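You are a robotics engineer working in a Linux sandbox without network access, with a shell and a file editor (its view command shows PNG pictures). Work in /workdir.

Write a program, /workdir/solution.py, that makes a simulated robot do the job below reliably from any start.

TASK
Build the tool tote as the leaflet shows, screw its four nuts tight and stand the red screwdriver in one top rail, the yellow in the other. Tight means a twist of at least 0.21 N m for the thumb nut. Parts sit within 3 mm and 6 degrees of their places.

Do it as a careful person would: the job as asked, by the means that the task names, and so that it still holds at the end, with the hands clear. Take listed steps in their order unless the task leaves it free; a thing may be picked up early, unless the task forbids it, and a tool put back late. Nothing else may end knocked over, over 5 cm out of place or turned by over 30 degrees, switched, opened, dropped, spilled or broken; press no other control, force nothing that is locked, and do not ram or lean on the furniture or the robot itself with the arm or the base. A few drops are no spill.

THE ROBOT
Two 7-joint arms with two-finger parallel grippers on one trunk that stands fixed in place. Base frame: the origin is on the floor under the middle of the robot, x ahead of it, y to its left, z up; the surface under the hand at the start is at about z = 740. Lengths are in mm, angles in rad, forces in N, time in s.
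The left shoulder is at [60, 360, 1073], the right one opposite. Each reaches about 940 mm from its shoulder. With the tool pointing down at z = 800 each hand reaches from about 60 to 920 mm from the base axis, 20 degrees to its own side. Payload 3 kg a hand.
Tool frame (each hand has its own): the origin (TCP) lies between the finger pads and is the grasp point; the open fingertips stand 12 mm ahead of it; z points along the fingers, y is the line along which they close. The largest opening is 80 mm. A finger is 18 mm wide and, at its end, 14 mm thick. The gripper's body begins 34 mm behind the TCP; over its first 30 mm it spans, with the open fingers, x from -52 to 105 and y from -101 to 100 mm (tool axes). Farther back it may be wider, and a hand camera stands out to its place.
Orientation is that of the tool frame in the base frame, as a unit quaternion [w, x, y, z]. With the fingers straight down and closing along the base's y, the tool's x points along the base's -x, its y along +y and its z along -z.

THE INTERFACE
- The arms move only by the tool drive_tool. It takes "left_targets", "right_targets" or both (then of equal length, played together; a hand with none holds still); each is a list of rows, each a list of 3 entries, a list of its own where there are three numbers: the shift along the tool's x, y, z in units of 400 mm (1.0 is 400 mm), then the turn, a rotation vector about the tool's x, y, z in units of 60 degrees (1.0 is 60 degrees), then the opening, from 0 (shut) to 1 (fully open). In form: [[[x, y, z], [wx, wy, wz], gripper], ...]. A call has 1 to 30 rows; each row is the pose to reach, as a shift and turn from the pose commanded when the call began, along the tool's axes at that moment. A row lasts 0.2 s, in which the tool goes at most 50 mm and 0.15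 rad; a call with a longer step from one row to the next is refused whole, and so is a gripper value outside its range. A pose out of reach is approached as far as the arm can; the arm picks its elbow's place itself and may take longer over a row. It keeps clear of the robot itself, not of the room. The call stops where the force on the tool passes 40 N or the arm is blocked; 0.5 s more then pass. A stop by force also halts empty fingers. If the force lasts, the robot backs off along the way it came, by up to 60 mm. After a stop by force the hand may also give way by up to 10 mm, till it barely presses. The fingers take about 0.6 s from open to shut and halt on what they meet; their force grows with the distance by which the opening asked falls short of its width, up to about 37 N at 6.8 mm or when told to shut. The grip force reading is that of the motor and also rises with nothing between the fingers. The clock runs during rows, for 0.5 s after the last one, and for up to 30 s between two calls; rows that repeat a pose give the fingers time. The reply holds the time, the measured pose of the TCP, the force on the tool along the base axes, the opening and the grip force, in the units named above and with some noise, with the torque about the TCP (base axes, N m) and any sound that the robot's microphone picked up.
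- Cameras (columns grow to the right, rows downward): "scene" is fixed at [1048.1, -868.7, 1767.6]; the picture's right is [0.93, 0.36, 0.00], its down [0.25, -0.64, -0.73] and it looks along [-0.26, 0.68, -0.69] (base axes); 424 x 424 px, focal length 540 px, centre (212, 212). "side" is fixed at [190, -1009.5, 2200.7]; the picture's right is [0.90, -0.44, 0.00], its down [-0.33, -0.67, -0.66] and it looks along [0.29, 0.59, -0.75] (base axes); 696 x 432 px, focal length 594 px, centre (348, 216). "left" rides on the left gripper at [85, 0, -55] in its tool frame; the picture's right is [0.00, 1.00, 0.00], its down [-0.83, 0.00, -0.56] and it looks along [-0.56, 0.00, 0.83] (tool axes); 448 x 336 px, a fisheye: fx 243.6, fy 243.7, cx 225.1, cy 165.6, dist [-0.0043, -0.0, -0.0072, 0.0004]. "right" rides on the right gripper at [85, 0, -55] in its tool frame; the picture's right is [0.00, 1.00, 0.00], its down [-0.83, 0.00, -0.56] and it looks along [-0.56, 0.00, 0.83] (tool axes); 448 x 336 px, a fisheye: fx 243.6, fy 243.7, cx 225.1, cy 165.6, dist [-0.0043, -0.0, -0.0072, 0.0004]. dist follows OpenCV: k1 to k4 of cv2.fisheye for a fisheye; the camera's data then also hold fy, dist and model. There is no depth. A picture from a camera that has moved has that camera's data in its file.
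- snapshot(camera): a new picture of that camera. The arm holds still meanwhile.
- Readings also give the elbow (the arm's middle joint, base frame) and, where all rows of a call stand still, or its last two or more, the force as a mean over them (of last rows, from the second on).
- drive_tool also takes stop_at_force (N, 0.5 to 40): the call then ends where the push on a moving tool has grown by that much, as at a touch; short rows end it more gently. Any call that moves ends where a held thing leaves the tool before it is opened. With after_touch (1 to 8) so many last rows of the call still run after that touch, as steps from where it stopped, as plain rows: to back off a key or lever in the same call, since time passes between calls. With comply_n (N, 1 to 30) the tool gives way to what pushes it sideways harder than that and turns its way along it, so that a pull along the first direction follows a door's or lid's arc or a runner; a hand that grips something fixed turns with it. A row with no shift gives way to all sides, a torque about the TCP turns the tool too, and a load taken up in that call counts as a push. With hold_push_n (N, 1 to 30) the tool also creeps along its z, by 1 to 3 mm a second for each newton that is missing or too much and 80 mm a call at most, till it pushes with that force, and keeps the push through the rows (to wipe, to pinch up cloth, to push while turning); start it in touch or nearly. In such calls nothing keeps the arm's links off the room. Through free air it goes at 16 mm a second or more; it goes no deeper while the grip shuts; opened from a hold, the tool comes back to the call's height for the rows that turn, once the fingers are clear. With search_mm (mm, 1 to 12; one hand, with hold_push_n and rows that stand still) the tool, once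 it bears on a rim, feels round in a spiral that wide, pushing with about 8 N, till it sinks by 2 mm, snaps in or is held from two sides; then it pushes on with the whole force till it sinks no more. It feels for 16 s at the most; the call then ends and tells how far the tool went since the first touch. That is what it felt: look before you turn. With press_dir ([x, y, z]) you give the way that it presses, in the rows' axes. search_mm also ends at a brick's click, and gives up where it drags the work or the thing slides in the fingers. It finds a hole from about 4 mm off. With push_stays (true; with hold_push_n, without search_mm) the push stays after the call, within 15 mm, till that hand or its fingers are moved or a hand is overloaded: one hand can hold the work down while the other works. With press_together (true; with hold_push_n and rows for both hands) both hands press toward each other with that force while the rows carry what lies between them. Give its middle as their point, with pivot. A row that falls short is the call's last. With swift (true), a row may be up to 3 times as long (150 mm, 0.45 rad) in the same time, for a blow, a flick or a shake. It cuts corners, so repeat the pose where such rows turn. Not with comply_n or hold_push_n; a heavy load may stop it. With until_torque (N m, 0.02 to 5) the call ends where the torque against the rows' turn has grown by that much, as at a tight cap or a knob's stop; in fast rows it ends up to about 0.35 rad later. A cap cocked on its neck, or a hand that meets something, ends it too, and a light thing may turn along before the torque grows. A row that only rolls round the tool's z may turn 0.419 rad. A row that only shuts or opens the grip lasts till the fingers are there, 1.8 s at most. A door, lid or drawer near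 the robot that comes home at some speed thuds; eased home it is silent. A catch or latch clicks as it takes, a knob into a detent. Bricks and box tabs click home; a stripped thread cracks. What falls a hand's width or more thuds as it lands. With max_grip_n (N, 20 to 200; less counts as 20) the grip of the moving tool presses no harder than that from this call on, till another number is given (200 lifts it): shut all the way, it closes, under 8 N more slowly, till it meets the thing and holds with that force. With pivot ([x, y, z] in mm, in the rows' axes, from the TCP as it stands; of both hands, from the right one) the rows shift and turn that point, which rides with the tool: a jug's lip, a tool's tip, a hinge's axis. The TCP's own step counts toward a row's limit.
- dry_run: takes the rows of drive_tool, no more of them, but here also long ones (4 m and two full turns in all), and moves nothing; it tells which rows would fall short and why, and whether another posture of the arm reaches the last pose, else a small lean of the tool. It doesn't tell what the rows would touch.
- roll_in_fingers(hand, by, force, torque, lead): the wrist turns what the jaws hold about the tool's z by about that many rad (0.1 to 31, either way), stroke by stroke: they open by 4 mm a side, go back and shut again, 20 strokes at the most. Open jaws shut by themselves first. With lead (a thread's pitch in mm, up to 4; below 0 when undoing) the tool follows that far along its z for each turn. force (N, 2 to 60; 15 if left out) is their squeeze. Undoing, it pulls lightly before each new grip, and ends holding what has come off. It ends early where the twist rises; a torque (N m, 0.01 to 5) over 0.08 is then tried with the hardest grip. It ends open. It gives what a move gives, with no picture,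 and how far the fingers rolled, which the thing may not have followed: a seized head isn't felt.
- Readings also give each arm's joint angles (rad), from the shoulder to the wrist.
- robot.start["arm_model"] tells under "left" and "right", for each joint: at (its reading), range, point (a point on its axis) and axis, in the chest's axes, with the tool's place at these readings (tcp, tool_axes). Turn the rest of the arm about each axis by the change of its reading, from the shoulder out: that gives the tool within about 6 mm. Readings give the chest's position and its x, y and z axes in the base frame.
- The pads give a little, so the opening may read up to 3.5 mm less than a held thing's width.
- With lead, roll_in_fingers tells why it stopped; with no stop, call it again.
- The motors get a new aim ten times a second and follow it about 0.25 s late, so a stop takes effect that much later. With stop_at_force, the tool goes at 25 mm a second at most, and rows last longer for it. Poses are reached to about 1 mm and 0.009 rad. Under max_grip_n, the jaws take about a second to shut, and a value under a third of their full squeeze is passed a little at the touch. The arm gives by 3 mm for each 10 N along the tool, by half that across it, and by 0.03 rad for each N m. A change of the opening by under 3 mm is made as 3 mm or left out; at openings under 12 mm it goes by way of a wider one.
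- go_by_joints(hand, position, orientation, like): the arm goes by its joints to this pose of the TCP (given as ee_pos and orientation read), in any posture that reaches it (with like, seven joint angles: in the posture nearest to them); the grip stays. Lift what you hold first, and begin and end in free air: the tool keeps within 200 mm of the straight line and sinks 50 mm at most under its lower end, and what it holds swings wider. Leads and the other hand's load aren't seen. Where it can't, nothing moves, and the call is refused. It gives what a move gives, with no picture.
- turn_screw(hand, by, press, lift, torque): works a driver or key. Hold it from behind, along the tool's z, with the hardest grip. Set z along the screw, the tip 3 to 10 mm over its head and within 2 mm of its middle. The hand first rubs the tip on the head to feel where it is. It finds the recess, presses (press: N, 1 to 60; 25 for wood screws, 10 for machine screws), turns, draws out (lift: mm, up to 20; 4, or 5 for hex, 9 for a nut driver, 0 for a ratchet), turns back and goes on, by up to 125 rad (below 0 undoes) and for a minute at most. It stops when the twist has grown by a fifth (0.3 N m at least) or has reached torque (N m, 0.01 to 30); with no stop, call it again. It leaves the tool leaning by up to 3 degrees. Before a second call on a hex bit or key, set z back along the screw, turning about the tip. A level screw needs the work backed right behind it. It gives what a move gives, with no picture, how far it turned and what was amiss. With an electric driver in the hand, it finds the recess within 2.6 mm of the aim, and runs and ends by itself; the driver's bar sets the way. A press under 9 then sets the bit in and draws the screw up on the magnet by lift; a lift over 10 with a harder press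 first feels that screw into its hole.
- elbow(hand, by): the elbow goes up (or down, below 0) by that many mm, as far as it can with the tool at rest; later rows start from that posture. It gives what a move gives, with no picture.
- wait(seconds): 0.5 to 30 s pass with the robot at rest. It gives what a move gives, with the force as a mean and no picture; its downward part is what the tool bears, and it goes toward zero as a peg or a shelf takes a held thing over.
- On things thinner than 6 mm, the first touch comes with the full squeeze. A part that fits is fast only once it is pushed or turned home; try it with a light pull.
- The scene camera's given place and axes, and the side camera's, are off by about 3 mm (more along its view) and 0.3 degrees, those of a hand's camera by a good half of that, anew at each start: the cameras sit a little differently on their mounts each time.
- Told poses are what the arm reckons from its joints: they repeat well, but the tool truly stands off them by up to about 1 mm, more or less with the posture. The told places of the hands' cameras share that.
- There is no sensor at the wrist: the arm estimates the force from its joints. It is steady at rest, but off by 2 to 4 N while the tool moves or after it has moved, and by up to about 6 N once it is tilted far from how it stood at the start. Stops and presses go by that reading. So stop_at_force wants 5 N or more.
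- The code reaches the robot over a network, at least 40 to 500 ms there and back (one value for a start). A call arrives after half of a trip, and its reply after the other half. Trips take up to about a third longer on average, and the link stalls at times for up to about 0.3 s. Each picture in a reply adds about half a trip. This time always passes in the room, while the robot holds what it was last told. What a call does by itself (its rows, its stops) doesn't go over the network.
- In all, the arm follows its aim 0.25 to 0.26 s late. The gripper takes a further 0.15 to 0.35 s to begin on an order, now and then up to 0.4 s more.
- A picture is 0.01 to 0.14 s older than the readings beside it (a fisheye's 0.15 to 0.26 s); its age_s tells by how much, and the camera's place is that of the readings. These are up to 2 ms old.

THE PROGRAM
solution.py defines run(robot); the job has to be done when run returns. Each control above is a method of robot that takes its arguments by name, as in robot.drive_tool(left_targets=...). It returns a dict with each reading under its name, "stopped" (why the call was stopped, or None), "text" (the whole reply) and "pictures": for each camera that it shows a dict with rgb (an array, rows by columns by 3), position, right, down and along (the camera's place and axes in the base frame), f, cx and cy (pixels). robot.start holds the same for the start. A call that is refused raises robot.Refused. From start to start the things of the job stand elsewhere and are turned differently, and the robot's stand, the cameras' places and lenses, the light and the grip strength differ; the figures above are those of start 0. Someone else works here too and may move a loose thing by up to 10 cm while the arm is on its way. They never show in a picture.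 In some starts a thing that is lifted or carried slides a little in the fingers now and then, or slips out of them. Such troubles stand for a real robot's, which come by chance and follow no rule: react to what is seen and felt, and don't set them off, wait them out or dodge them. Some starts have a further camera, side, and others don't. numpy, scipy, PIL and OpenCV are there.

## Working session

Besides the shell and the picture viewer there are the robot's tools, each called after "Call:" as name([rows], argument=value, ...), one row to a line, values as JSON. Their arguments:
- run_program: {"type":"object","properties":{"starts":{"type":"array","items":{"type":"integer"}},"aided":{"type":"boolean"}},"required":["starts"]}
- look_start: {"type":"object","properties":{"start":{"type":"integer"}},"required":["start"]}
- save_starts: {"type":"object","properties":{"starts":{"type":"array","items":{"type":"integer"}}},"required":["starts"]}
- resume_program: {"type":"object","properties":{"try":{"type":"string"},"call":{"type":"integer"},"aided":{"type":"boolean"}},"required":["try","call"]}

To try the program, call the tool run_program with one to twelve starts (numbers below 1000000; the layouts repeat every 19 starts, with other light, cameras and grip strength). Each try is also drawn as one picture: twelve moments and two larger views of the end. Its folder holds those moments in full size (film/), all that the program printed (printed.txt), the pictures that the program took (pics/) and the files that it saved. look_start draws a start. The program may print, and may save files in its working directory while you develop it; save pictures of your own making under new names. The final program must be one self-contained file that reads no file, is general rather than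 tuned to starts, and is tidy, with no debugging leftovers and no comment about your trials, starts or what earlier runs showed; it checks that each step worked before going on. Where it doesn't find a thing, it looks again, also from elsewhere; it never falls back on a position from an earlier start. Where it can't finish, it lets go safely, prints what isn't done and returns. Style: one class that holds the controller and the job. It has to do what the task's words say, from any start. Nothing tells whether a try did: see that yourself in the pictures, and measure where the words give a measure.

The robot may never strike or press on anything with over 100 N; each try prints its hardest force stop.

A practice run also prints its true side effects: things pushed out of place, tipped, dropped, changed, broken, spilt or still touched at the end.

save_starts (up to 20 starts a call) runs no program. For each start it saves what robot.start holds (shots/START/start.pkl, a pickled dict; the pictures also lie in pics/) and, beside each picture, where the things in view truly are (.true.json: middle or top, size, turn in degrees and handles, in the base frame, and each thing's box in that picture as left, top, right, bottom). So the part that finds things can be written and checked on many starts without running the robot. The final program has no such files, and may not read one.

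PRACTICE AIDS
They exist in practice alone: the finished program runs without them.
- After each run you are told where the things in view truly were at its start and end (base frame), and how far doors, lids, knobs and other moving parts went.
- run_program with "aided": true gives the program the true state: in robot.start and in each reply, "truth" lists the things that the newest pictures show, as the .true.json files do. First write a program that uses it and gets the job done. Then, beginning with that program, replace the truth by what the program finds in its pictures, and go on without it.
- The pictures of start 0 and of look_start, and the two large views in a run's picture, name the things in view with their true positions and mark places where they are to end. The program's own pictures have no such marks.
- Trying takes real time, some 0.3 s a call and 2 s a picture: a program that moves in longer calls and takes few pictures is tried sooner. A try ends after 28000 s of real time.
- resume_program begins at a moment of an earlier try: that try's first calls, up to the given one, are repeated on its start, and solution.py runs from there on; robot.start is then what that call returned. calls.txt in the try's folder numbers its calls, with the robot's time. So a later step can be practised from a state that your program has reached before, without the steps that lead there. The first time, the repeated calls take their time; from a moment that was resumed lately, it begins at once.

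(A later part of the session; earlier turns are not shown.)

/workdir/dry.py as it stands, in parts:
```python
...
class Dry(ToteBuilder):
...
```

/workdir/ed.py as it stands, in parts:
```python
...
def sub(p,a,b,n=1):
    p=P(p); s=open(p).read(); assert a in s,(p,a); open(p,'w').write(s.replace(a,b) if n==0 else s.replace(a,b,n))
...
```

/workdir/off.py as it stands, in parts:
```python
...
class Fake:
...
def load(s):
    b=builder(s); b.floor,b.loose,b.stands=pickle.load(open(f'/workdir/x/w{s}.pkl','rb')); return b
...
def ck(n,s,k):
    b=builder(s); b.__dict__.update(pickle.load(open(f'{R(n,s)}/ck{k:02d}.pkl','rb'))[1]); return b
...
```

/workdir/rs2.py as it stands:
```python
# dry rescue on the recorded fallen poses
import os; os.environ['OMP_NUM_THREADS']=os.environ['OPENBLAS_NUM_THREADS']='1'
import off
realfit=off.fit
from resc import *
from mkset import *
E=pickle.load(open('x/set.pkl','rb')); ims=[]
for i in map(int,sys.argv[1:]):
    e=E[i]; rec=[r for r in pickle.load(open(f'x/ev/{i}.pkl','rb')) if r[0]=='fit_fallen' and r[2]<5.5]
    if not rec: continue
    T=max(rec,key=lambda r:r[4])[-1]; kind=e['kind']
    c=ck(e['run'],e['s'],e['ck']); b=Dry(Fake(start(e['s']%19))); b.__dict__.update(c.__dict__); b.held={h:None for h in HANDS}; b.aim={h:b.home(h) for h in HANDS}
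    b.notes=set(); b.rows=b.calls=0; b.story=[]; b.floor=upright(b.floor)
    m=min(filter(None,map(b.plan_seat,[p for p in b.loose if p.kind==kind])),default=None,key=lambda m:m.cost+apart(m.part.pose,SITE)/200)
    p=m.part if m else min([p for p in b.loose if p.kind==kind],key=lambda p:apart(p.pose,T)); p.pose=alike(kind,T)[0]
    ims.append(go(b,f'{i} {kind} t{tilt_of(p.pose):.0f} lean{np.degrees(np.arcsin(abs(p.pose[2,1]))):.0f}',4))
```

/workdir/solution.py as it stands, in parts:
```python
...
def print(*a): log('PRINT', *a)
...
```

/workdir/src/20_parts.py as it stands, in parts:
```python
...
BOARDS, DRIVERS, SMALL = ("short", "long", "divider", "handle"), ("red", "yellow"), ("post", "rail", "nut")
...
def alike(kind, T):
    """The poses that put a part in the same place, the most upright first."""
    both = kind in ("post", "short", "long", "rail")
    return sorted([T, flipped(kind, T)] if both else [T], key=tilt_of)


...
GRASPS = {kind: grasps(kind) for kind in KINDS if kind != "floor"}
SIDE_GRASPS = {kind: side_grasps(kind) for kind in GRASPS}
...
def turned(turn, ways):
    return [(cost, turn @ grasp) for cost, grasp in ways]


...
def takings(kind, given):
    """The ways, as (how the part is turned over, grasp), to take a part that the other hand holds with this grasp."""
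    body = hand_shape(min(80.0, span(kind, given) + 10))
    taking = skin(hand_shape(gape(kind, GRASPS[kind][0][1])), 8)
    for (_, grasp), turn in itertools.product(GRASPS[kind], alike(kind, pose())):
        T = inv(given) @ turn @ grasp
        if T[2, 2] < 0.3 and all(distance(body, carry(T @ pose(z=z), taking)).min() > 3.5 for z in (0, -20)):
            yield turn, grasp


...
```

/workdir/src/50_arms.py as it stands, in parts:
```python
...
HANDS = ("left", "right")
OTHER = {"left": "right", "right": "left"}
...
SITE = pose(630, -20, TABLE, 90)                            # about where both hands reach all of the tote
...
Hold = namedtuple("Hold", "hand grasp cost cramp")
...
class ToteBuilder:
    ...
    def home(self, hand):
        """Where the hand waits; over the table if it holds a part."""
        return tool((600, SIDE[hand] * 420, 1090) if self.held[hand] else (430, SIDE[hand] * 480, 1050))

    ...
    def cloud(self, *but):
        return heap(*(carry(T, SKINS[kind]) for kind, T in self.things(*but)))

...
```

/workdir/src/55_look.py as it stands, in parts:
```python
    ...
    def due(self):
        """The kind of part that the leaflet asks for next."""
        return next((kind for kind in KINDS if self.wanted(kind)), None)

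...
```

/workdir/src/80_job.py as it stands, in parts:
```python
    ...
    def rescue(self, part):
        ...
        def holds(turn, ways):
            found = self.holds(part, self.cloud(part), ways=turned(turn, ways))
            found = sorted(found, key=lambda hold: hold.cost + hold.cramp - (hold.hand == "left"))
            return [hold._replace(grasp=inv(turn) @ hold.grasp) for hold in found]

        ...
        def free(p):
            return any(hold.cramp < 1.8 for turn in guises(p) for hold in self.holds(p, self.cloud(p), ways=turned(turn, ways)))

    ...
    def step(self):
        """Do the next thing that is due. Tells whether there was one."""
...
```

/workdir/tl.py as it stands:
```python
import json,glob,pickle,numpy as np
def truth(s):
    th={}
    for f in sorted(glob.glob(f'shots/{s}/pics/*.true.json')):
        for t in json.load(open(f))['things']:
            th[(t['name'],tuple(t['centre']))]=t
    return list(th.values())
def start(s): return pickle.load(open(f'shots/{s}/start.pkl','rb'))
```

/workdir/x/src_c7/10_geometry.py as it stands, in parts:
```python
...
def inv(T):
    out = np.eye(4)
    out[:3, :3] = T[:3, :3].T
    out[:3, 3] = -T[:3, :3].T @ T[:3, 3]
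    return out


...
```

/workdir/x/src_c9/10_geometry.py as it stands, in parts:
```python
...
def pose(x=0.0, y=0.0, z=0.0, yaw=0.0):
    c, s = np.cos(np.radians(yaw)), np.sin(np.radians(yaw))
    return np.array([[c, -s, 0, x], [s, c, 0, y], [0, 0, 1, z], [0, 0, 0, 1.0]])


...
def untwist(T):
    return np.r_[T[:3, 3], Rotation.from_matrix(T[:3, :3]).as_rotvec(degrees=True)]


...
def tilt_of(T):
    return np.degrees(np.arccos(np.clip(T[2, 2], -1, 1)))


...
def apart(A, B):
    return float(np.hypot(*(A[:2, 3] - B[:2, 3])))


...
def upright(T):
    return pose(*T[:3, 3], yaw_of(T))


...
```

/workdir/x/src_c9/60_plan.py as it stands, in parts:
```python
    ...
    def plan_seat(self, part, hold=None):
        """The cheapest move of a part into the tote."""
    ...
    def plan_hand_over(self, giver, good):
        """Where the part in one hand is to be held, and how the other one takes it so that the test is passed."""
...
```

```bash
cd /workdir && cat src/55_look.py
```

```text
    # ------------------------------------------------------------ looking

    def look(self, hand):
        picture = self.robot.snapshot(camera=hand)["pictures"][hand]
        view = make_view(picture, self.width(hand), self.mount[hand])
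        view.by = hand
        change = self.tcp(hand)[:3, 3] - view.tool[:3, 3]
        self.bias[hand] = self.bias[hand] + change
        self.aim[hand] = pose(*-change) @ self.aim[hand]
        return view

    def look_from(self, hand, T):
        self.travel(hand, self.pulled_in(hand, T, 8), rest=2)
        return self.look(hand)

    def sweep(self, hand, shift=0.0):
        """Pictures of the hand's half of the table: along its near edge, and back along the far one."""
        self.opening[hand] = 80.0
        ys = SIDE[hand] * (np.array([520, 350, 180, 10]) - shift)
        stations = [(650 + shift, y, 975, -15) for y in ys] + [(830 - shift, y, 955, 10) for y in ys[::-1]]
        return [self.look_from(hand, tool((x, y, z), self.bearing(hand, (x, y, z)) / 2, lean))
                for x, y, z, lean in stations]

    def calibrate(self, hand):
        """Find how the camera sits on the hand from pictures of the floor with only the last joint turned."""
        spot = self.pulled_in(hand, tool((*self.floor[:2, 3], 935)), 30)[:3, 3]
        shots = []
        for turn in (-90, 0, 90, 180):
            view = self.look_from(hand, tool(spot, self.bearing(hand, spot) - SIDE[hand] * turn))
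            T, quality, spread = fit(SHAPES["floor"], self.floor, [view], (4, 4, 3, 0.4, 0.4, 1.5))
            if quality > 0.55 and spread[:3].max() < 0.5:
                shots.append((view.told, inv(view.pose) @ T))
        if len(shots) < 3:
            return False
        points = [(x, y, z) for x, y in RODS for z in (DECK, ROD_TOP)]

        def misses(x):
            floor = carry(self.floor @ pose(x[6], x[7], 0, x[8]), points)
            gaps = [carry(told @ twist(x) @ seen, points) - floor for told, seen in shots]
            return np.r_[np.ravel(gaps), x[:3] / 2, x[3:6] / 0.2]

        x = least_squares(misses, np.zeros(9)).x
        self.mount[hand] = twist(x)
        self.floor = self.floor @ pose(x[6], x[7], 0, x[8])
        return True

    def screens(self, T, *but):
        return [(SHAPES[kind], place) for kind, place in self.things(*but) if apart(place, T) < 260]

    def find(self, views, kind, count=1, area=WORKTOP):
        """The poses of up to so many parts of a kind that stand outside the tote, the surest first."""
        found, shape, info = [], self.tote() if kind == "floor" else SHAPES[kind], KINDS[kind]
        if kind == "floor" and not self.wanted("short"):
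            info = info._replace(level=RIM, colour=None, sure=0.04)
        for score, T in candidates(views, shape, info, area, count + 4):
            if kind != "floor" and (np.abs((inv(self.floor) @ T)[:2, 3]) < (137, 82)).all():
                continue
            near = nearest_views(views, kind, T)
            ways = [T, T @ pose(yaw=180)] if kind in ("rail", "floor") else [T]
            foot = [(SHAPES["rack"], raised(T, -6))] if kind in BOARDS else []
            sigma = (6 if kind in BOARDS else 3, 3, 0, 0, 0, 3 if info.turn else 0)
            T, quality, _ = max((fit(shape, P, near, sigma, foot) for P in ways), key=lambda f: f[1])
            if score * quality > info.sure:
                found.append((score * quality, T))
        log("find", kind, [round(f[0], 2) for f in found])
        return [T for _, T in sorted(found, key=lambda f: -f[0])[:count]]

    def wanted(self, kind):
        """The seats of a kind that are still empty."""
        return [seat for seat in KINDS[kind].seats
                if not any(p.kind == kind and apart(p.seat, seat) < 10 for p in self.built)]

    def due(self):
        """The kind of part that the leaflet asks for next."""
        return next((kind for kind in KINDS if self.wanted(kind)), None)

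    def missing(self, kind):
        """How many more parts of a kind are needed than are known to lie about."""
        return len(self.wanted(kind)) - sum(p.kind == kind for p in self.loose)

    def note_stand(self, kind, T):
        self.stands = [p for p in self.stands if p.kind != kind] + [SimpleNamespace(kind=kind, pose=T)]

    def find_rack(self, views):
        """The boards' rack, near where it was or else traced from the tall handle board."""
        known = [p.pose for p in self.stands if p.kind == "rack"]
        ways = [T @ pose(yaw=a) @ inv(IN_RACK[-1][1]) for T in self.find(views, "handle") for a in (0, 180)]
        ways = known + [T for T in ways if all(apart(P, T) < 120 for P in known)]
        load = merged([(SHAPES["rack"], pose())] + [(SHAPES[kind], place) for kind, place in IN_RACK if self.wanted(kind)])
        fits = [fit(load, T, nearest_views(views, "rack", T, 4), (3, 2, 0, 0, 0, 1.5)) for T in ways]
        log("rack fits", [round(f[1], 2) for f in fits])
        for T, quality, _ in sorted(fits, key=lambda f: -f[1])[:1]:
            if quality > 0.35:
                self.note_stand("rack", T)

    def find_boards(self, views, rack):
        """The boards that are still wanted and stand in the rack."""
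        for kind in BOARDS:
            fits = []
            for place in [place for k, place in IN_RACK if k == kind and self.missing(kind)]:
                others = [(SHAPES[k], rack @ P) for k, P in IN_RACK if P is not place and self.wanted(k)]
                others.append((SHAPES["rack"], rack))
                near, tries = nearest_views(views, kind, rack @ place, 4), []
                for x in (0, -60, 60, -20, 20, -40, 40):
                    tries.append(fit(SHAPES[kind], rack @ place @ pose(x), near, (12, 1, 0, 1, 0, 0.5), others))
                    if tries[-1][1] > 0.66 and (kind != "long" or len(tries) > 2):
                        break
                T, quality, _ = max(tries, key=lambda f: f[1])
                quality *= credit(near, kind, T, others, 0.3 if KINDS[kind].colour == "wood" else 0.1)
                log("board", kind, round(quality, 2))
                if quality > KINDS[kind].seen:
                    fits.append((quality, SimpleNamespace(kind=kind, pose=T)))
            self.loose += [part for _, part in sorted(fits, key=lambda f: -f[0])[:self.missing(kind)]]

    def find_in_seat(self, views, kind, seat, hands=()):
        """Take note of a part that is in this seat, or part of the way in. Tells whether there is one."""
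        info, best = KINDS[kind], (None, 0.0)
        for height in np.arange(0, info.entry + 4, 8):
            start = raised(self.floor @ seat, height)
            T, quality, _ = fit(SHAPES[kind], start, views, (1, 1, 3, 1.5, 1.5, 1.5 * bool(info.turn)),
                                self.screens(start) + list(hands))
            best = (T, quality) if quality > best[1] + 0.08 else best
            if best[1] > info.seen + 0.15:
                break
        log("seated", kind, best[0] is not None and untwist(inv(self.floor @ seat) @ best[0]), round(best[1], 2))
        if best[1] < info.seen:
            return False
        if kind in BOARDS and not hands and best[1] * credit(views, kind, best[0], self.screens(best[0]), 0.45) < info.seen:
            return False
        heights = carry(inv(self.floor @ seat) @ best[0], ends(kind))[:, 2]
        if kind == "nut" and heights.mean() < THREAD + 1:
            self.built.append(SimpleNamespace(kind=kind, seat=raised(seat, max(heights.mean(), 0)), fast=False))
        elif heights.mean() < 3 and heights.max() < 5:
            self.built.append(SimpleNamespace(kind=kind, seat=seat, fast=True))
        else:
            self.loose.append(SimpleNamespace(kind=kind, pose=best[0]))
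        return True

    def fit_fallen(self, views, kind, T, spread):
        """Fit a part that may lie anyhow. A pose that is mostly hidden, or inside another thing, rates 0."""
        screens, near = self.screens(T), nearest_views(views, kind, T, 4)
        T, quality, _ = fit(SHAPES[kind], T, near, np.array([1, 1, 1, 2, 2, 1.5]) * spread, screens, middle_of(kind, T))
        points = carry(T, SKINS[kind])
        core = points + 3.5 * unit(points.mean(0) - points) + 2.5 * UP
        inside = sum((distance(shape, carry(inv(P), core)) == 0).mean() for shape, P in screens)
        shown = [len(seen_edges(v, SHAPES[kind], inv(v.pose) @ T, screens_for(v, screens))) for v in near]
        sound = inside < 0.08 and points[:, 2].min() > TABLE - 8 and sum(shown) > 0.4 * len(SHAPES[kind].edges)
        doubt = 0.8 ** sum(p.kind == kind and mismatch(kind, p.pose, T) < 10 for p in self.missed)
        return T, quality * doubt * credit(near, kind, T, screens, 0.65) if sound else 0.0

    def fallen_poses(self, views, kind, area):
        """The likeliest (pose, quality) pairs for a part that lies flat or askew on the table or on something."""
        feet = (0, 7, 20) + ((45, 66, RIM) if len(self.built) > 2 else ())
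        middle, area = pose(z=KINDS[kind].level / 2), np.minimum(area, [[LEAFLET_FOOT + 15], [np.inf]])
        wedged = [raised(self.floor @ seat, height) @ middle @ twist([0, 0, 0, 0, angle, 0]) @ inv(middle)
                  for seat in self.wanted(kind) if kind in BOARDS for height in (30, 45, 60) for angle in (-32, -16, 16, 32)]
        fits = [self.fit_fallen(views, kind, T, 3.5) for T in search(views, kind, area, feet, self.cloud(), 50) + wedged]
        fits = [self.fit_fallen(views, kind, T, 2) for T, _ in sorted(fits, key=lambda f: -f[1])[:10]]
        return sorted(fits, key=lambda f: -f[1])

    def find_fallen(self, views, kind, area):
        """Look for a part that has fallen, and make sure of it from close by."""
        seen, tried, fits = KINDS[kind].seen, [], [(None, 0.0)]
        for T, quality in self.fallen_poses(views, kind, area):
            spot = middle_of(kind, T)
            if quality > 0.5 * seen > 0.5 * fits[0][1] and len(tried) < 3 and all(apart(spot, P) > 40 for P in tried):
                tried.append(spot)
                fits.append(self.look_closely(views, kind, T))
                if fits[-1][1] < seen + 0.1:
                    fits += self.fallen_poses(views, kind, spot[:2, 3:] + (-60, 60))[:1]
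                    log("again", middle_of(kind, fits[-1][0])[:3, 3].round(), round(float(fits[-1][1]), 2))
                fits.sort(key=lambda f: -f[1])
        if fits[0][1] > seen * (LEAST_FALLEN if area is WORKTOP else 1):
            self.loose.append(SimpleNamespace(kind=kind, pose=alike(kind, fits[0][0])[0]))

    def look_closely(self, views, kind, T):
        """Fit a part, either way up, after adding two pictures from close by to the views."""
        spot = middle_of(kind, T)
        hand = min(HANDS, key=lambda h: apart(spot, pose(*self.shoulder[h])))
        views += self.discount([self.look_from(hand, self.viewpoint(hand, spot[:3, 3], turn)) for turn in (-50, 50)])
        ways = [T] + ([flipped(kind, T)] if len(alike(kind, T)) == 1 else [])
        fits = [self.fit_fallen(views, kind, P, spread) for P in ways for spread in (1, 3)]
        for i, (T, _) in enumerate(fits):
            if np.linalg.norm(carry(T - grounded(kind, T), SKINS[kind]), axis=1).max() < 5.5:
                fits[i] = self.fit_fallen(views, kind, grounded(kind, T), np.array([2, 2, 0, 0, 0, 1]))
        log("close", kind, [(middle_of(kind, T)[:3, 3].round(), round(tilt_of(T)), round(float(q), 2)) for T, q in fits])
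        return max(fits, key=lambda f: f[1])

    def viewpoint(self, hand, spot, turn):
        """A tool pose from which the camera sees a spot from as near as is safe."""
        cloud, yaw = self.cloud(), self.bearing(hand, spot) + turn
        poses = [self.pulled_in(hand, pose(*spot[:2], z, yaw) @ tool((10, 0, 0)), 8) for z in range(860, 1001, 20)]
        return next((T for T in poses if T[2, 3] > spot[2] + 100 and self.room(hand, T, 80, cloud) > 20), poses[-1])

    def discount(self, views):
        """Keep the edges of all that is known from being taken for those of something else."""
        for view in views:
            explain(view, [(SHAPES[kind], T) for kind, T in self.things()])
        return views

    def recognise(self, views, area):
        """Find all that is not yet in the tote. Tells whether nothing is missing."""
        known, self.loose, self.built = self.loose, [], [p for p in self.built if p.fast]
        if self.wanted("handle"):
            self.find_rack(views)
        self.discount(views)
        kind = self.due()
        for seat in self.wanted(kind) if kind else ():
            self.find_in_seat(nearest_views(views, kind, self.floor @ seat), kind, seat)
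        for rack in [p for p in self.stands if p.kind == "rack"]:
            self.find_boards(views, rack.pose)
        for kind in SMALL + DRIVERS:
            if self.missing(kind):
                self.loose += [SimpleNamespace(kind=kind, pose=T) for T in self.find(views, kind, self.missing(kind))]
        for nut in [p for p in self.small() if p.kind == "nut" and known and all(apart(p.pose, k.pose) > 6 for k in known)]:
            self.loose = [p for p in self.loose if p is not nut]        # it has moved, and may lie upside down
            T, quality = self.look_closely(views, "nut", nut.pose)
            if quality > KINDS["nut"].seen:
                self.loose.append(SimpleNamespace(kind="nut", pose=T if fallen(T) else nut.pose))
        feet = np.array([p.pose[:2, 3] for p in self.loose if p.kind in DRIVERS])
        if len(feet) == 2 and np.linalg.norm(feet[1] - feet[0]) < 110:
            self.note_stand("block", pose(*feet.mean(0), TABLE, np.degrees(np.arctan2(*(feet[1] - feet[0])[::-1]))))
        if self.block_home is None:
            self.right_edge = min(self.right_edge, self.cloud()[:, 1].min())
        for kind in filter(self.missing, KINDS):
            self.discount(views)
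            self.find_fallen(views, kind, area)
        return not any(map(self.missing, KINDS))

    def tote(self):
        """All that is built, as one shape in the floor's frame."""
        return merged([(SHAPES[p.kind], p.seat) for p in self.built if p.kind != "nut"])

    def find_tote(self, views):
        """Find the tote near its last place, or else anywhere. Tells whether it was found."""
        if self.floor is not None:
            T, quality, _ = fit(self.tote(), self.floor, nearest_views(views, "floor", self.floor), (6, 6, 0, 0, 0, 2))
            log("tote again", untwist(inv(self.floor) @ T), round(quality, 2))
            if quality > 0.5:
                self.floor = T
                return True
        for self.floor in self.find(views, "floor"):
            return True
        return False

    def survey(self, suspect):
        """Look the table over, from other places too while something is missing; for that, near the suspect place first.

        While one hand holds a part, the other one only looks for the tote.
        """
        views, hands = [], [hand for hand in HANDS if not self.held[hand]]
        for shift in (0, 60, -50):
            views += [view for hand in hands for view in self.sweep(hand, shift)]
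            if not self.find_tote(views):
                continue
            if len(hands) == 1:
                return
            for hand in HANDS[::-1]:
                self.calibrated[hand] = self.calibrated[hand] or self.calibrate(hand)
            for view in views:
                view.pose = view.told @ self.mount[view.by]
            area = WORKTOP if shift or suspect is None else np.clip(suspect[:2, 3:] + (-220, 220), *np.hsplit(np.array(WORKTOP), 2))
            if self.recognise(views, area) and all(self.calibrated.values()):
                return
        raise Trouble("not all parts can be found")

    def sight(self, hand, part, spread):
        """Refine a loose part's pose from a new picture; a board's together with its neighbours in the rack."""
        view, info = self.look(hand), KINDS[part.kind]
        start, least = stance(part.pose), info.seen
        screens = self.screens(start, part) + [self.hand_at(OTHER[hand])]
        if fallen(start):
            T, quality, left = fit(SHAPES[part.kind], start, [view], (spread, spread, 0.7, 1, 1, spread / 2), screens,
                                   middle_of(part.kind, start))
            least *= LEAST_FALLEN - 0.1
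        else:
            if part.kind in BOARDS:
                start, spread, least = self.sight_rack(view, part, spread), 0.4, least - 0.08
            lean = 1.0 if part.kind in BOARDS + DRIVERS else 0.1
            sigma = (spread, spread, 0.3, lean, lean if part.kind in DRIVERS else 0.1, spread / 2 if info.turn else 0)
            T, quality, left = fit(SHAPES[part.kind], start, [view], sigma, screens)
        log("sight", part.kind, untwist(inv(part.pose) @ T), round(quality, 2), left)
        if quality < least:
            raise Trouble(f"a {info.name} is not where it was")
        part.pose = T

    def sight_rack(self, view, board, spread):
        """Where a picture shows a board, taken as one with the others that stand near it."""
        start = upright(board.pose)
        rest = [p for p in self.loose if p.kind in BOARDS and p is not board and apart(p.pose, start) < 330
                and p.pose[2, 3] < TABLE + 9 > start[2, 3] and not fallen(p.pose)]
        placed = [(SHAPES[board.kind], start)] + [(SHAPES[p.kind], p.pose) for p in rest]
        T, quality, left = fit_all(placed, [view], (spread, spread, 0.3, 0.1, 0.1, spread / 4),
                                   self.screens(start, board, *rest))
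        log("rack", untwist(inv(start) @ T), round(quality, 2), left)
        for p in rest + [p for p in self.stands if p.kind == "rack" and start[2, 3] < TABLE + 9]:
            p.pose = pose(*(T @ inv(start) @ p.pose)[:2, 3], p.pose[2, 3], yaw_of(T @ inv(start) @ p.pose))
        return T

    def hand_at(self, hand):
        return solid(PALM + fingers(self.width(hand))), self.tcp(hand)

    def tote_in(self, view, spread, others=()):
        """Where a picture shows the tote."""
        held = [(SHAPES[p.kind], self.tcp(h) @ p.grasp) for h, p in self.held.items() if p]
        screens, fits = [*held, *others, self.hand_at(OTHER[view.by])], []
        for size in (spread, 3 * spread + 2):
            fits.append(fit(self.tote(), self.floor, [view], (size, size, 1, 0.2, 0.2, size / 3), screens))
            log("tote", view.by, untwist(inv(self.floor) @ fits[-1][0]), round(fits[-1][1], 2), fits[-1][2])
            if fits[-1][1] > 0.5:
                break
        T, quality, _ = fits[-1] if fits[-1][1] > fits[0][1] + 0.1 else fits[0]
        if quality < KINDS["floor"].seen:
            raise Trouble("the tote is not where it was")
        return T

    def lookout(self, hand):
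        """A pose from which the hand sees, from the side, what the other hand holds."""
        holder, part = self.aim[OTHER[hand]], self.held[OTHER[hand]]
        target = carry(holder @ part.grasp, (0, 0, 20))
        ahead = LENS + 340 * np.array([-np.sin(np.radians(52)), 0, np.cos(np.radians(52))])
        cloud = self.cloud()
        spots = [tool(target, yaw, lean) @ pose(*-ahead) for yaw in range(-150, 151, 15) for lean in (25, 15)]
        spots = [T for T in spots if SIDE[hand] * (T[1, 3] - holder[1, 3]) > 80 and self.reaches(hand, T, 15)
                 and self.room(hand, T, 80, cloud) > 20]
        return min(spots, default=None, key=lambda T: abs(T[:2, 1] @ holder[:2, 1]) + apart(T, self.home(hand)) / 1000
                   - T[2, 2] * 2)

    def side_views(self, hand, spread, others=()):
        """The other hand's picture, if it stands by to look, placed so that it agrees on where the tote is."""
        if apart(self.aim[OTHER[hand]], self.home(OTHER[hand])) < 8:
            return []
        view = self.look(OTHER[hand])
        view.pose = self.floor @ inv(self.tote_in(view, spread, others)) @ view.pose
        return [view]

    def sight_held(self, views, spread):
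        """Refine how the held part sits in the fingers. Tells whether it was seen there.

        It can only slide between the pads; the other hand's picture, which judges depth badly, has a say in that alone.
        """
        own, part = views[0], self.held[views[0].by]
        tote = [(self.tote(), self.floor)]
        shifts = (12, -12, 24, -24) if part.kind in BOARDS and len(views) > 1 else ()
        best = None
        for shift, size in [(0, spread), (0, 7)] + [(shift, 5) for shift in shifts]:
            start = part.grasp @ pose(shift)
            terms = [(v, SHAPES[part.kind],
                      lambda x, A=inv(v.pose) @ own.tool, say=1 if v is own else BETWEEN_PADS: A @ twist(x * say) @ start,
                      screens_for(v, tote if v is own else tote + [(own.hand, own.tool)])) for v in views]
            x, quality, left = align(terms, (size, 0.4, size, min(size, 3) if part.kind in DRIVERS else 0.4, size, 0.4))
            log("held", part.kind, shift, x, round(quality, 2), left)
            shown = sum(len(seen_edges(v, shape, place(x), screens)) for v, shape, place, screens in terms)
            if best is None or (quality > best[1] + 0.1 and shown > 0.7 * best[2]):
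                best = twist(x) @ start, quality, shown
            if best[1] > 0.6:
                break
        if best[1] > 0.3:
            part.grasp = best[0]
        return best[1] > 0.3
```

```bash
cd /workdir && cat resc.py && (time python rs2.py 37 39) 2>&1 | tail -8
```

```text
from dry import *
def go(b,title,n=6):
    b.notes=set(); b.rows=b.calls=0; b.story=[]; first=b.things(); t=time.time()
    try:
        for i in range(n):
            if not b.step() or not (any(fallen(p.pose) for p in b.loose) or any(b.held.values())): break
    except Trouble as e: b.story.append('TROUBLE '+str(e))
    except Exception: b.story.append(traceback.format_exc()[-700:])
    print(title,' '.join(b.story),*list(b.notes)[:2],'LEFT' if any(fallen(p.pose) for p in b.loose) else '',f'[cpu {time.time()-t:.0f}]',flush=True)
    return plot(first,title)
if __name__=='__main__':
    ims=[]
    for s in (39,41,54):
        b=Dry(Fake(start(s%19))); b.floor,b.loose,b.stands,b.built=pickle.load(open(f'x/f{s}.pkl','rb')); b.sited=s==41 and False
        print([(p.kind,untwist(p.pose).round(),round(tilt_of(p.pose))) for p in b.loose if fallen(p.pose)],len(b.built))
        ims.append(go(b,str(s)))
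    mont(ims,2)
37 divider t91 lean77 diL>/90 TROUBLE a divider is held the wrong way  [cpu 1]
39 short t89 lean89 slide-sh00 shL <3> slide-shL150 shR>/90 TROUBLE a short board is held the wrong way  [cpu 5]

real	0m6.652s
user	0m6.590s
sys	0m0.048s
```

```bash
cd /workdir && cat dry.py && cat > t.py <<'EOF'
import os; os.environ['OMP_NUM_THREADS']=os.environ['OPENBLAS_NUM_THREADS']='1'
import off
from resc import *
from mkset import *
E=pickle.load(open('x/set.pkl','rb'))
for i in map(int,sys.argv[1:]):
    e=E[i]; rec=[r for r in pickle.load(open(f'x/ev/{i}.pkl','rb')) if r[0]=='fit_fallen' and r[2]<5.5]
    T=max(rec,key=lambda r:r[4])[-1]; kind=e['kind']
    c=ck(e['run'],e['s'],e['ck']); b=Dry(Fake(start(e['s']%19))); b.__dict__.update(c.__dict__); b.held={h:None for h in HANDS}; b.aim={h:b.home(h) for h in HANDS}
    b.notes=set(); b.rows=b.calls=0; b.story=[]; b.floor=upright(b.floor)
    m=min(filter(None,map(b.plan_seat,[p for p in b.loose if p.kind==kind])),default=None,key=lambda m:m.cost+apart(m.part.pose,SITE)/200)
    p=m.part if m else min([p for p in b.loose if p.kind==kind],key=lambda p:apart(p.pose,T)); p.pose=alike(kind,T)[0]
    while not any(b.held.values()): b.step()
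    g=[h for h in HANDS if b.held[h]][0]; part=b.held[g]
    print(i,g,untwist(inv(part.grasp)).round(1), inv(part.grasp).round(2), 'due',b.due())
    tk=list(takings(kind,inv(part.grasp)))
    print(len(tk))
    for turn,grasp in tk[:40]:
        mv=b.plan_seat(SimpleNamespace(kind=kind,pose=part.pose),Hold(OTHER[g],grasp,0,0))
        print(round(tilt_of(turn)),grasp[:3,3].round(),grasp[:3,2].round(2),bool(mv))
    print(b.plan_hand_over(g,lambda p,h:True))
EOF
python t.py 37 39
```

```text
# kinematic dry run of the planning on the offline worlds
from off import *
import off, traceback
off.log=lambda *a:None
class Dry(ToteBuilder):
    def tcp(s,h): return s.aim[h] if hasattr(s,'aim') else ToteBuilder.tcp(s,h)
    def drive(s,h,path,**o):
        for T in path:
            st,tu,*_=posture(s.shoulder[h],T)
            if st<0 or abs(tu)>161: s.notes.add(f'REACH {h} {st:.0f} {tu:.0f} {s.story[-1:]} {traceback.extract_stack()[-3].name} {traceback.extract_stack()[-4].name}')
        s.busy=h; s.rows+=len(path); s.calls+=1; s.aim[h]=path[-1]; return False
    def raise_elbow(s,h): pass
    def over(s,h,g): return 0
    def tighten(s,h,nut,first,swing): s.story.append(f'[{swing:.0f}]'); s.let_go(h); nut.fast=True; nut.seat[2,3]=RAIL_TOP
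    def find_in_seat(s,v,kind,seat,hands=()): s.built.append(SimpleNamespace(kind=kind,seat=seat,fast=True)); return True
    def width(s,h): return s.w
    def take_hold(s,h,p,g): s.w=span(p.kind,g); ToteBuilder.take_hold(s,h,p,g)
    def look(s,h): return SimpleNamespace(by=h,hand=0,tool=0)
    def sight(s,*a): return True
    sight_held=sight
    def tote_in(s,*a): return s.floor
    def side_views(s,*a): return []
    def hand_at(s,h): return 0
    def settle(s,h,T,*a): s.aim[h]=T
    def hand_over(s,h,pl): s.story.append('HANDOVER'); ToteBuilder.hand_over(s,h,pl)
    def lookout(s,h):
        T=ToteBuilder.lookout(s,h); s.story.append('NOLOOK' if T is None else '<%.0f>'%np.degrees(np.arcsin(abs(T[:2,1]@s.aim[OTHER[h]][:2,1])))); return T
    def pick(s,m):
        lean=np.degrees(np.arccos(-m.grasp[2,2])); s.story.append(f"{m.part.kind[:2]}{m.hand[0].upper()}{'>' if getattr(m,'place',pose())[2,3]<741 else ''}"+(f'/{lean:.0f}' if lean>1 else '')+(f'${m.cost:.0f}' if getattr(m,'cost',0)>4 else ''))
        ToteBuilder.pick(s,m)
    def slide(s,p,g):
        a=p.pose.copy(); m=s.slide0(p,g); s.story.append(f"slide-{p.kind[:2]}{s.busy[0].upper() if m else 0}{apart(a,p.pose):.0f}"); return m
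    def slide0(s,p,g):
        try: return ToteBuilder.slide(s,p,g)
        except Trouble:
            T=levelled(p.kind,p.pose); p.pose=raised(T,TABLE-carry(T,SKINS[p.kind])[:,2].min()); return True
    def unused(s,p,*a):
        m=ToteBuilder.plan_slide(s,p,*a); s.story.append(f"slide-{p.kind[:2]}"+(f"{m.hand[0].upper()}{apart(m.place,p.pose):.0f}/{np.degrees(np.arccos(-m.grasp[2,2])):.0f}" if m else 'X')); return m
    def pull_block(s,m,k): s.story.append(f'PULL{m.shift[:2,3]@s.block_load()[0].pose[:2,0]:.0f}'); return ToteBuilder.pull_block(s,m,k)
    def look_at_tote(s,h):
        ToteBuilder.look_at_tote(s,h); s.story.append(f'DRAG({s.floor[0,3]:.0f},{s.floor[1,3]:.0f},{yaw_of(s.floor):.0f}|{s.site_cost(s.floor):.0f})'); s.mid=s.things()
off.fit=lambda sh,T,*a,**k:(T,1,0)
def dry(n,w=None):
    b=Dry(Fake(start(n%19))); b.floor,b.loose,b.stands=w or pickle.load(open(f'x/w{n}.pkl','rb')); b.right_edge=min(b.right_edge,b.cloud()[:,1].min()); b.notes=set(); b.rows=b.calls=0; b.story=[]; b.mid=first=b.things(); t=time.time()
    try:
        for i in range(50):
            if not b.step() or time.time()-t>70: break
    except Trouble as e: b.story.append('TROUBLE '+str(e)); b.mid=b.things()
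    except Exception: b.story.append(traceback.format_exc()[-600:])
    import re; st=re.sub(r'shL <\d+> shL <\d+> loL <\d+> loL <\d+> diL <\d+> diL <\d+> haL <\d+>','..',' '.join(b.story))
    print(n,st,*list(b.notes)[:2],f'[{b.rows*.2+b.calls:.0f}s cpu {time.time()-t:.0f}]',flush=True)
    return plot(b.mid,str(n),extra=[i for i in first if i[0] in('floor','post','nut','rail')])
if __name__=='__main__':
    for n in map(int,sys.argv[1:]): cv2.imwrite(f'v/d{n}.png',dry(n))
37 left [-38.   12.1  36.8  89.4 -11.8 -11.8] [[  0.97   0.    -0.26 -38.  ]
 [ -0.26  -0.    -0.97  12.12]
 [ -0.     1.    -0.    36.75]
 [  0.     0.     0.     1.  ]] due divider
16
0 [33. -0. 66.] [-0.34  0.   -0.94] False
0 [22. -0. 66.] [-0.57  0.   -0.82] False
0 [33. -0. 66.] [-0.42  0.   -0.91] False
0 [22. -0. 66.] [-0.64  0.   -0.77] False
0 [33. -0. 66.] [-0.5   0.   -0.87] False
0 [22. -0. 66.] [-0.71  0.   -0.71] False
0 [33. -0. 66.] [-0.57  0.   -0.82] False
0 [22.  0. 66.] [-0.57  0.   -0.82] False
0 [22. -0. 66.] [-0.77  0.   -0.64] False
0 [33. -0. 66.] [-0.64  0.   -0.77] False
0 [22.  0. 66.] [-0.64  0.   -0.77] False
0 [33. -0. 66.] [-0.71  0.   -0.71] False
0 [33. -0. 66.] [-0.77  0.   -0.64] False
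0 [22.  0. 66.] [-0.71  0.   -0.71] False
0 [33. -0. 66.] [-0.82  0.   -0.57] False
0 [22.  0. 66.] [-0.77  0.   -0.64] False
namespace(place=array([[  0.99,   0.12,   0.03, 635.17],
       [ -0.06,   0.72,  -0.7 ,  14.56],
       [ -0.1 ,   0.69,   0.72, 891.37],
       [  0.  ,   0.  ,   0.  ,   1.  ]]), turn=array([[ 1., -0.,  0.,  0.],
       [ 0.,  1.,  0.,  0.],
       [ 0.,  0.,  1.,  0.],
       [ 0.,  0.,  0.,  1.]]), grasp=array([[ 0.94, -0.  , -0.34, 33.  ],
       [-0.  , -1.  ,  0.  , -0.  ],
       [-0.34,  0.  , -0.94, 65.5 ],
       [ 0.  ,  0.  ,  0.  ,  1.  ]]))
39 right [38.   8.1 35.  89.4 11.8 11.8] [[ 0.97 -0.    0.26 38.  ]
 [ 0.26 -0.   -0.97  8.12]
 [ 0.    1.   -0.   35.  ]
 [ 0.    0.    0.    1.  ]] due short
4
0 [-30.   0.  62.] [ 0.5   0.   -0.87] False
180 [30. -0. 62.] [-0.5   0.   -0.87] False
0 [-30.   0.  62.] [ 0.57  0.   -0.82] False
180 [30. -0. 62.] [-0.57  0.   -0.82] False
namespace(place=array([[ -0.98,   0.13,  -0.13, 641.01],
       [ -0.18,  -0.73,   0.66, -10.08],
       [ -0.02,   0.67,   0.74, 899.16],
       [  0.  ,   0.  ,   0.  ,   1.  ]]), turn=array([[ 1., -0.,  0.,  0.],
       [ 0.,  1.,  0.,  0.],
       [ 0.,  0.,  1.,  0.],
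       [ 0.,  0.,  0.,  1.]]), grasp=array([[ -0.87,   0.  ,   0.5 , -30.  ],
       [  0.  ,   1.  ,   0.  ,   0.  ],
       [ -0.5 ,   0.  ,  -0.87,  62.  ],
       [  0.  ,   0.  ,   0.  ,   1.  ]]))
```

```bash
cd /workdir && cat > t.py <<'EOF'
import os; os.environ['OMP_NUM_THREADS']=os.environ['OPENBLAS_NUM_THREADS']='1'
import off
from resc import *
for n in (1,8):
    b=Dry(Fake(start(n))); b.floor,b.loose,b.stands=pickle.load(open(f'x/w{n}.pkl','rb')); b.right_edge=min(b.right_edge,b.cloud()[:,1].min()); b.notes=set(); b.rows=b.calls=0; b.story=[]
    last=None
    while b.due()!='rail':
        k=b.due()
        if k in BOARDS and b.sited:
            p=[p for p in b.loose if p.kind==k][0]
            for h in HANDS:
                ok=sorted({(round(g[0,3]*np.sign(g[1,1])),round(np.degrees(np.arcsin(g[0,2]))*np.sign(g[1,1]))) for c,g in GRASPS[k] if abs(g[2,1])<.01 and b.plan_seat(p,Hold(h,g,0,0))})
                d={}
                for x,l in ok: d.setdefault(x,[]).append(l)
                print(n,k,h,{x:(min(l),max(l)) for x,l in d.items()})
        b.step()
for k in BOARDS:
    t=time.time(); out={}
    for c,g in SIDE_GRASPS[k]:
        tk=[round(np.degrees(np.arccos(-q[2,2]))) for _,q in takings(k,g)]
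        out.setdefault(min(tk,default=-1),0); out[min(tk,default=-1)]+=1
    print(k,len(SIDE_GRASPS[k]),sorted(out.items()),round(time.time()-t))
EOF
python t.py
```

```text
1 short left {-30: (-20, 5), -20: (-25, 15), 0: (-15, 40)}
1 short right {-30: (-20, 5), -20: (-25, 15), 0: (-15, 40)}
1 long left {-60: (-30, 35), -45: (-30, 20)}
1 long right {-60: (-30, 35), -45: (-30, 20)}
1 long left {-60: (-30, 35), -45: (-30, 20)}
1 long right {-60: (-30, 35), -45: (-30, 20)}
1 long left {-60: (-30, 35), -45: (-30, 20)}
1 long right {-60: (-30, 35), -45: (-30, 20)}
1 divider left {-33: (-30, 5), -22: (-30, 15), 22: (-15, 20)}
1 divider right {-33: (-30, 5), -22: (-30, 15), 22: (-15, 20)}
1 divider left {-33: (-30, 5), -22: (-30, 15), 22: (-15, 20)}
1 divider right {-33: (-30, 5), -22: (-30, 15), 22: (-15, 20)}
1 handle left {-45: (-30, 55), -20: (-30, 35), 45: (-55, 15)}
1 handle right {-45: (-30, 55), -20: (-30, 35), 45: (-55, 15)}
8 short left {-30: (-20, 5), -20: (-25, 15), 0: (-15, 40)}
8 short right {-30: (-20, 5), -20: (-25, 15), 0: (-15, 35)}
8 long left {-60: (-30, 35), -45: (-30, 20)}
8 long right {-60: (-30, 35), -45: (-30, 20)}
8 long left {-60: (-30, 35), -45: (-30, 20)}
8 long right {-60: (-30, 35), -45: (-30, 20)}
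8 long left {-60: (-30, 35), -45: (-30, 20)}
8 long right {-60: (-30, 35), -45: (-30, 20)}
8 divider left {-33: (-30, 5), -22: (-30, 15), 22: (-15, 20)}
8 divider right {-33: (-30, 5), -22: (-30, 15), 22: (-15, 20)}
8 divider left {-33: (-30, 5), -22: (-30, 15), 22: (-15, 20)}
8 divider right {-33: (-30, 5), -22: (-30, 15), 22: (-15, 20)}
8 handle left {-45: (-30, 55), -20: (-30, 35), 45: (-55, 15)}
8 handle right {-45: (-30, 55), -20: (-30, 35), 45: (-55, 15)}
short 128 [(-1, 8), (0, 112), (25, 8)] 53
long 248 [(-1, 12), (0, 216), (5, 4), (10, 12), (15, 4)] 60
divider 128 [(-1, 8), (0, 86), (5, 2), (15, 12), (20, 8), (30, 12)] 27
handle 168 [(0, 100), (2, 4), (5, 16), (12, 4), (15, 12), (25, 16), (30, 12), (40, 4)] 283
```

```bash
cd /workdir && cat ed.py && cat > t.py <<'EOF'
from ed import *
sub('20','''    for (_, grasp), turn in itertools.product(GRASPS[kind], alike(kind, pose())):
        T = inv(given) @ turn @ grasp
        if T[2, 2] < 0.3 and all(''','''    limit = {"short": 4, "divider": 4, "long": 7, "handle": 6}.get(kind, np.inf)     # a board goes straight to its seat
    for (cost, grasp), turn in itertools.product(GRASPS[kind], alike(kind, pose())):
        T = inv(given) @ turn @ grasp
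        if cost < limit and T[2, 2] < 0.3 and \\
                all(''')
sub('80','''            return any(hold.cramp < 1.8 for turn in guises(p) for hold in self.holds(p, self.cloud(p), ways=turned(turn, ways)))''',
'''            return any(hold.cramp < 1.8 and any(takings(p.kind, inv(turn) @ hold.grasp))
                       for turn in guises(p) for hold in self.holds(p, self.cloud(p), ways=turned(turn, ways)))''')
EOF
python t.py && ls x/ev | tr '\n' ' ' && (python rs2.py 20 22 24 26 28 30 32 34 36 38 40 42 44 46 > x/o1 2>&1 & python rs2.py 21 23 25 27 29 31 33 35 37 39 41 43 45 47 > x/o2 2>&1; wait; cat x/o1 x/o2 | cut -c1-220)
```

```text
import glob
def P(p): return glob.glob('/workdir/src/'+p+'*')[0]
def sub(p,a,b,n=1):
    p=P(p); s=open(p).read(); assert a in s,(p,a); open(p,'w').write(s.replace(a,b) if n==0 else s.replace(a,b,n))
def cut(p,a,b,new):
    p=P(p); s=open(p).read(); i=s.index(a); j=s.index(b,i+1) if b else len(s); open(p,'w').write(s[:i]+new+s[j:])
0.pkl 1.pkl 10.pkl 11.pkl 12.pkl 13.pkl 14.pkl 15.pkl 16.pkl 17.pkl 18.pkl 19.pkl 2.pkl 20.pkl 21.pkl 22.pkl 23.pkl 24.pkl 25.pkl 26.pkl 27.pkl 28.pkl 29.pkl 3.pkl 30.pkl 31.pkl 32.pkl 33.pkl 34.pkl 35.pkl 36.pkl 37.pkl 38.pkl 39.pkl 4.pkl 40.pkl 41.pkl 42.pkl 43.pkl 44.pkl 45.pkl 46.pkl 47.pkl 5.pkl 6.pkl 7.pkl 8.pkl 9.pkl a.txt b.txt 22 divider t34 lean1 diL> <1>  [cpu 0]
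24 short t44 lean44 shL>/44 <10>  [cpu 0]
40 long t80 lean69 loL>/90 HANDOVER <11>  [cpu 0]
42 divider t179 lean1 diL>/150 HANDOVER <3>  [cpu 0]
46 handle t41 lean41 haL>/8 <18>  [cpu 1]
21 long t0 lean0 loL <16>  [cpu 0]
23 divider t85 lean55 diL>/93 HANDOVER <1>  [cpu 0]
25 long t0 lean0 loL <1>  [cpu 0]
27 divider t87 lean73 diL>/90 HANDOVER <1>  [cpu 0]
29 post t68 lean3 poL>/90 HANDOVER  [cpu 1]
31 divider t180 lean0 diL>/150 HANDOVER <4>  [cpu 0]
35 handle t88 lean81 haL>/90 HANDOVER <27>  [cpu 1]
37 divider t91 lean77 slide-diL112 diL>/90 HANDOVER <3>  [cpu 1]
39 short t89 lean89 slide-sh00 shL <3> slide-shR152 shR>/90 HANDOVER  [cpu 5]
41 long t42 lean42 loL>/43 <18>  [cpu 0]
43 short t18 lean3 shR> <3>  [cpu 0]
```

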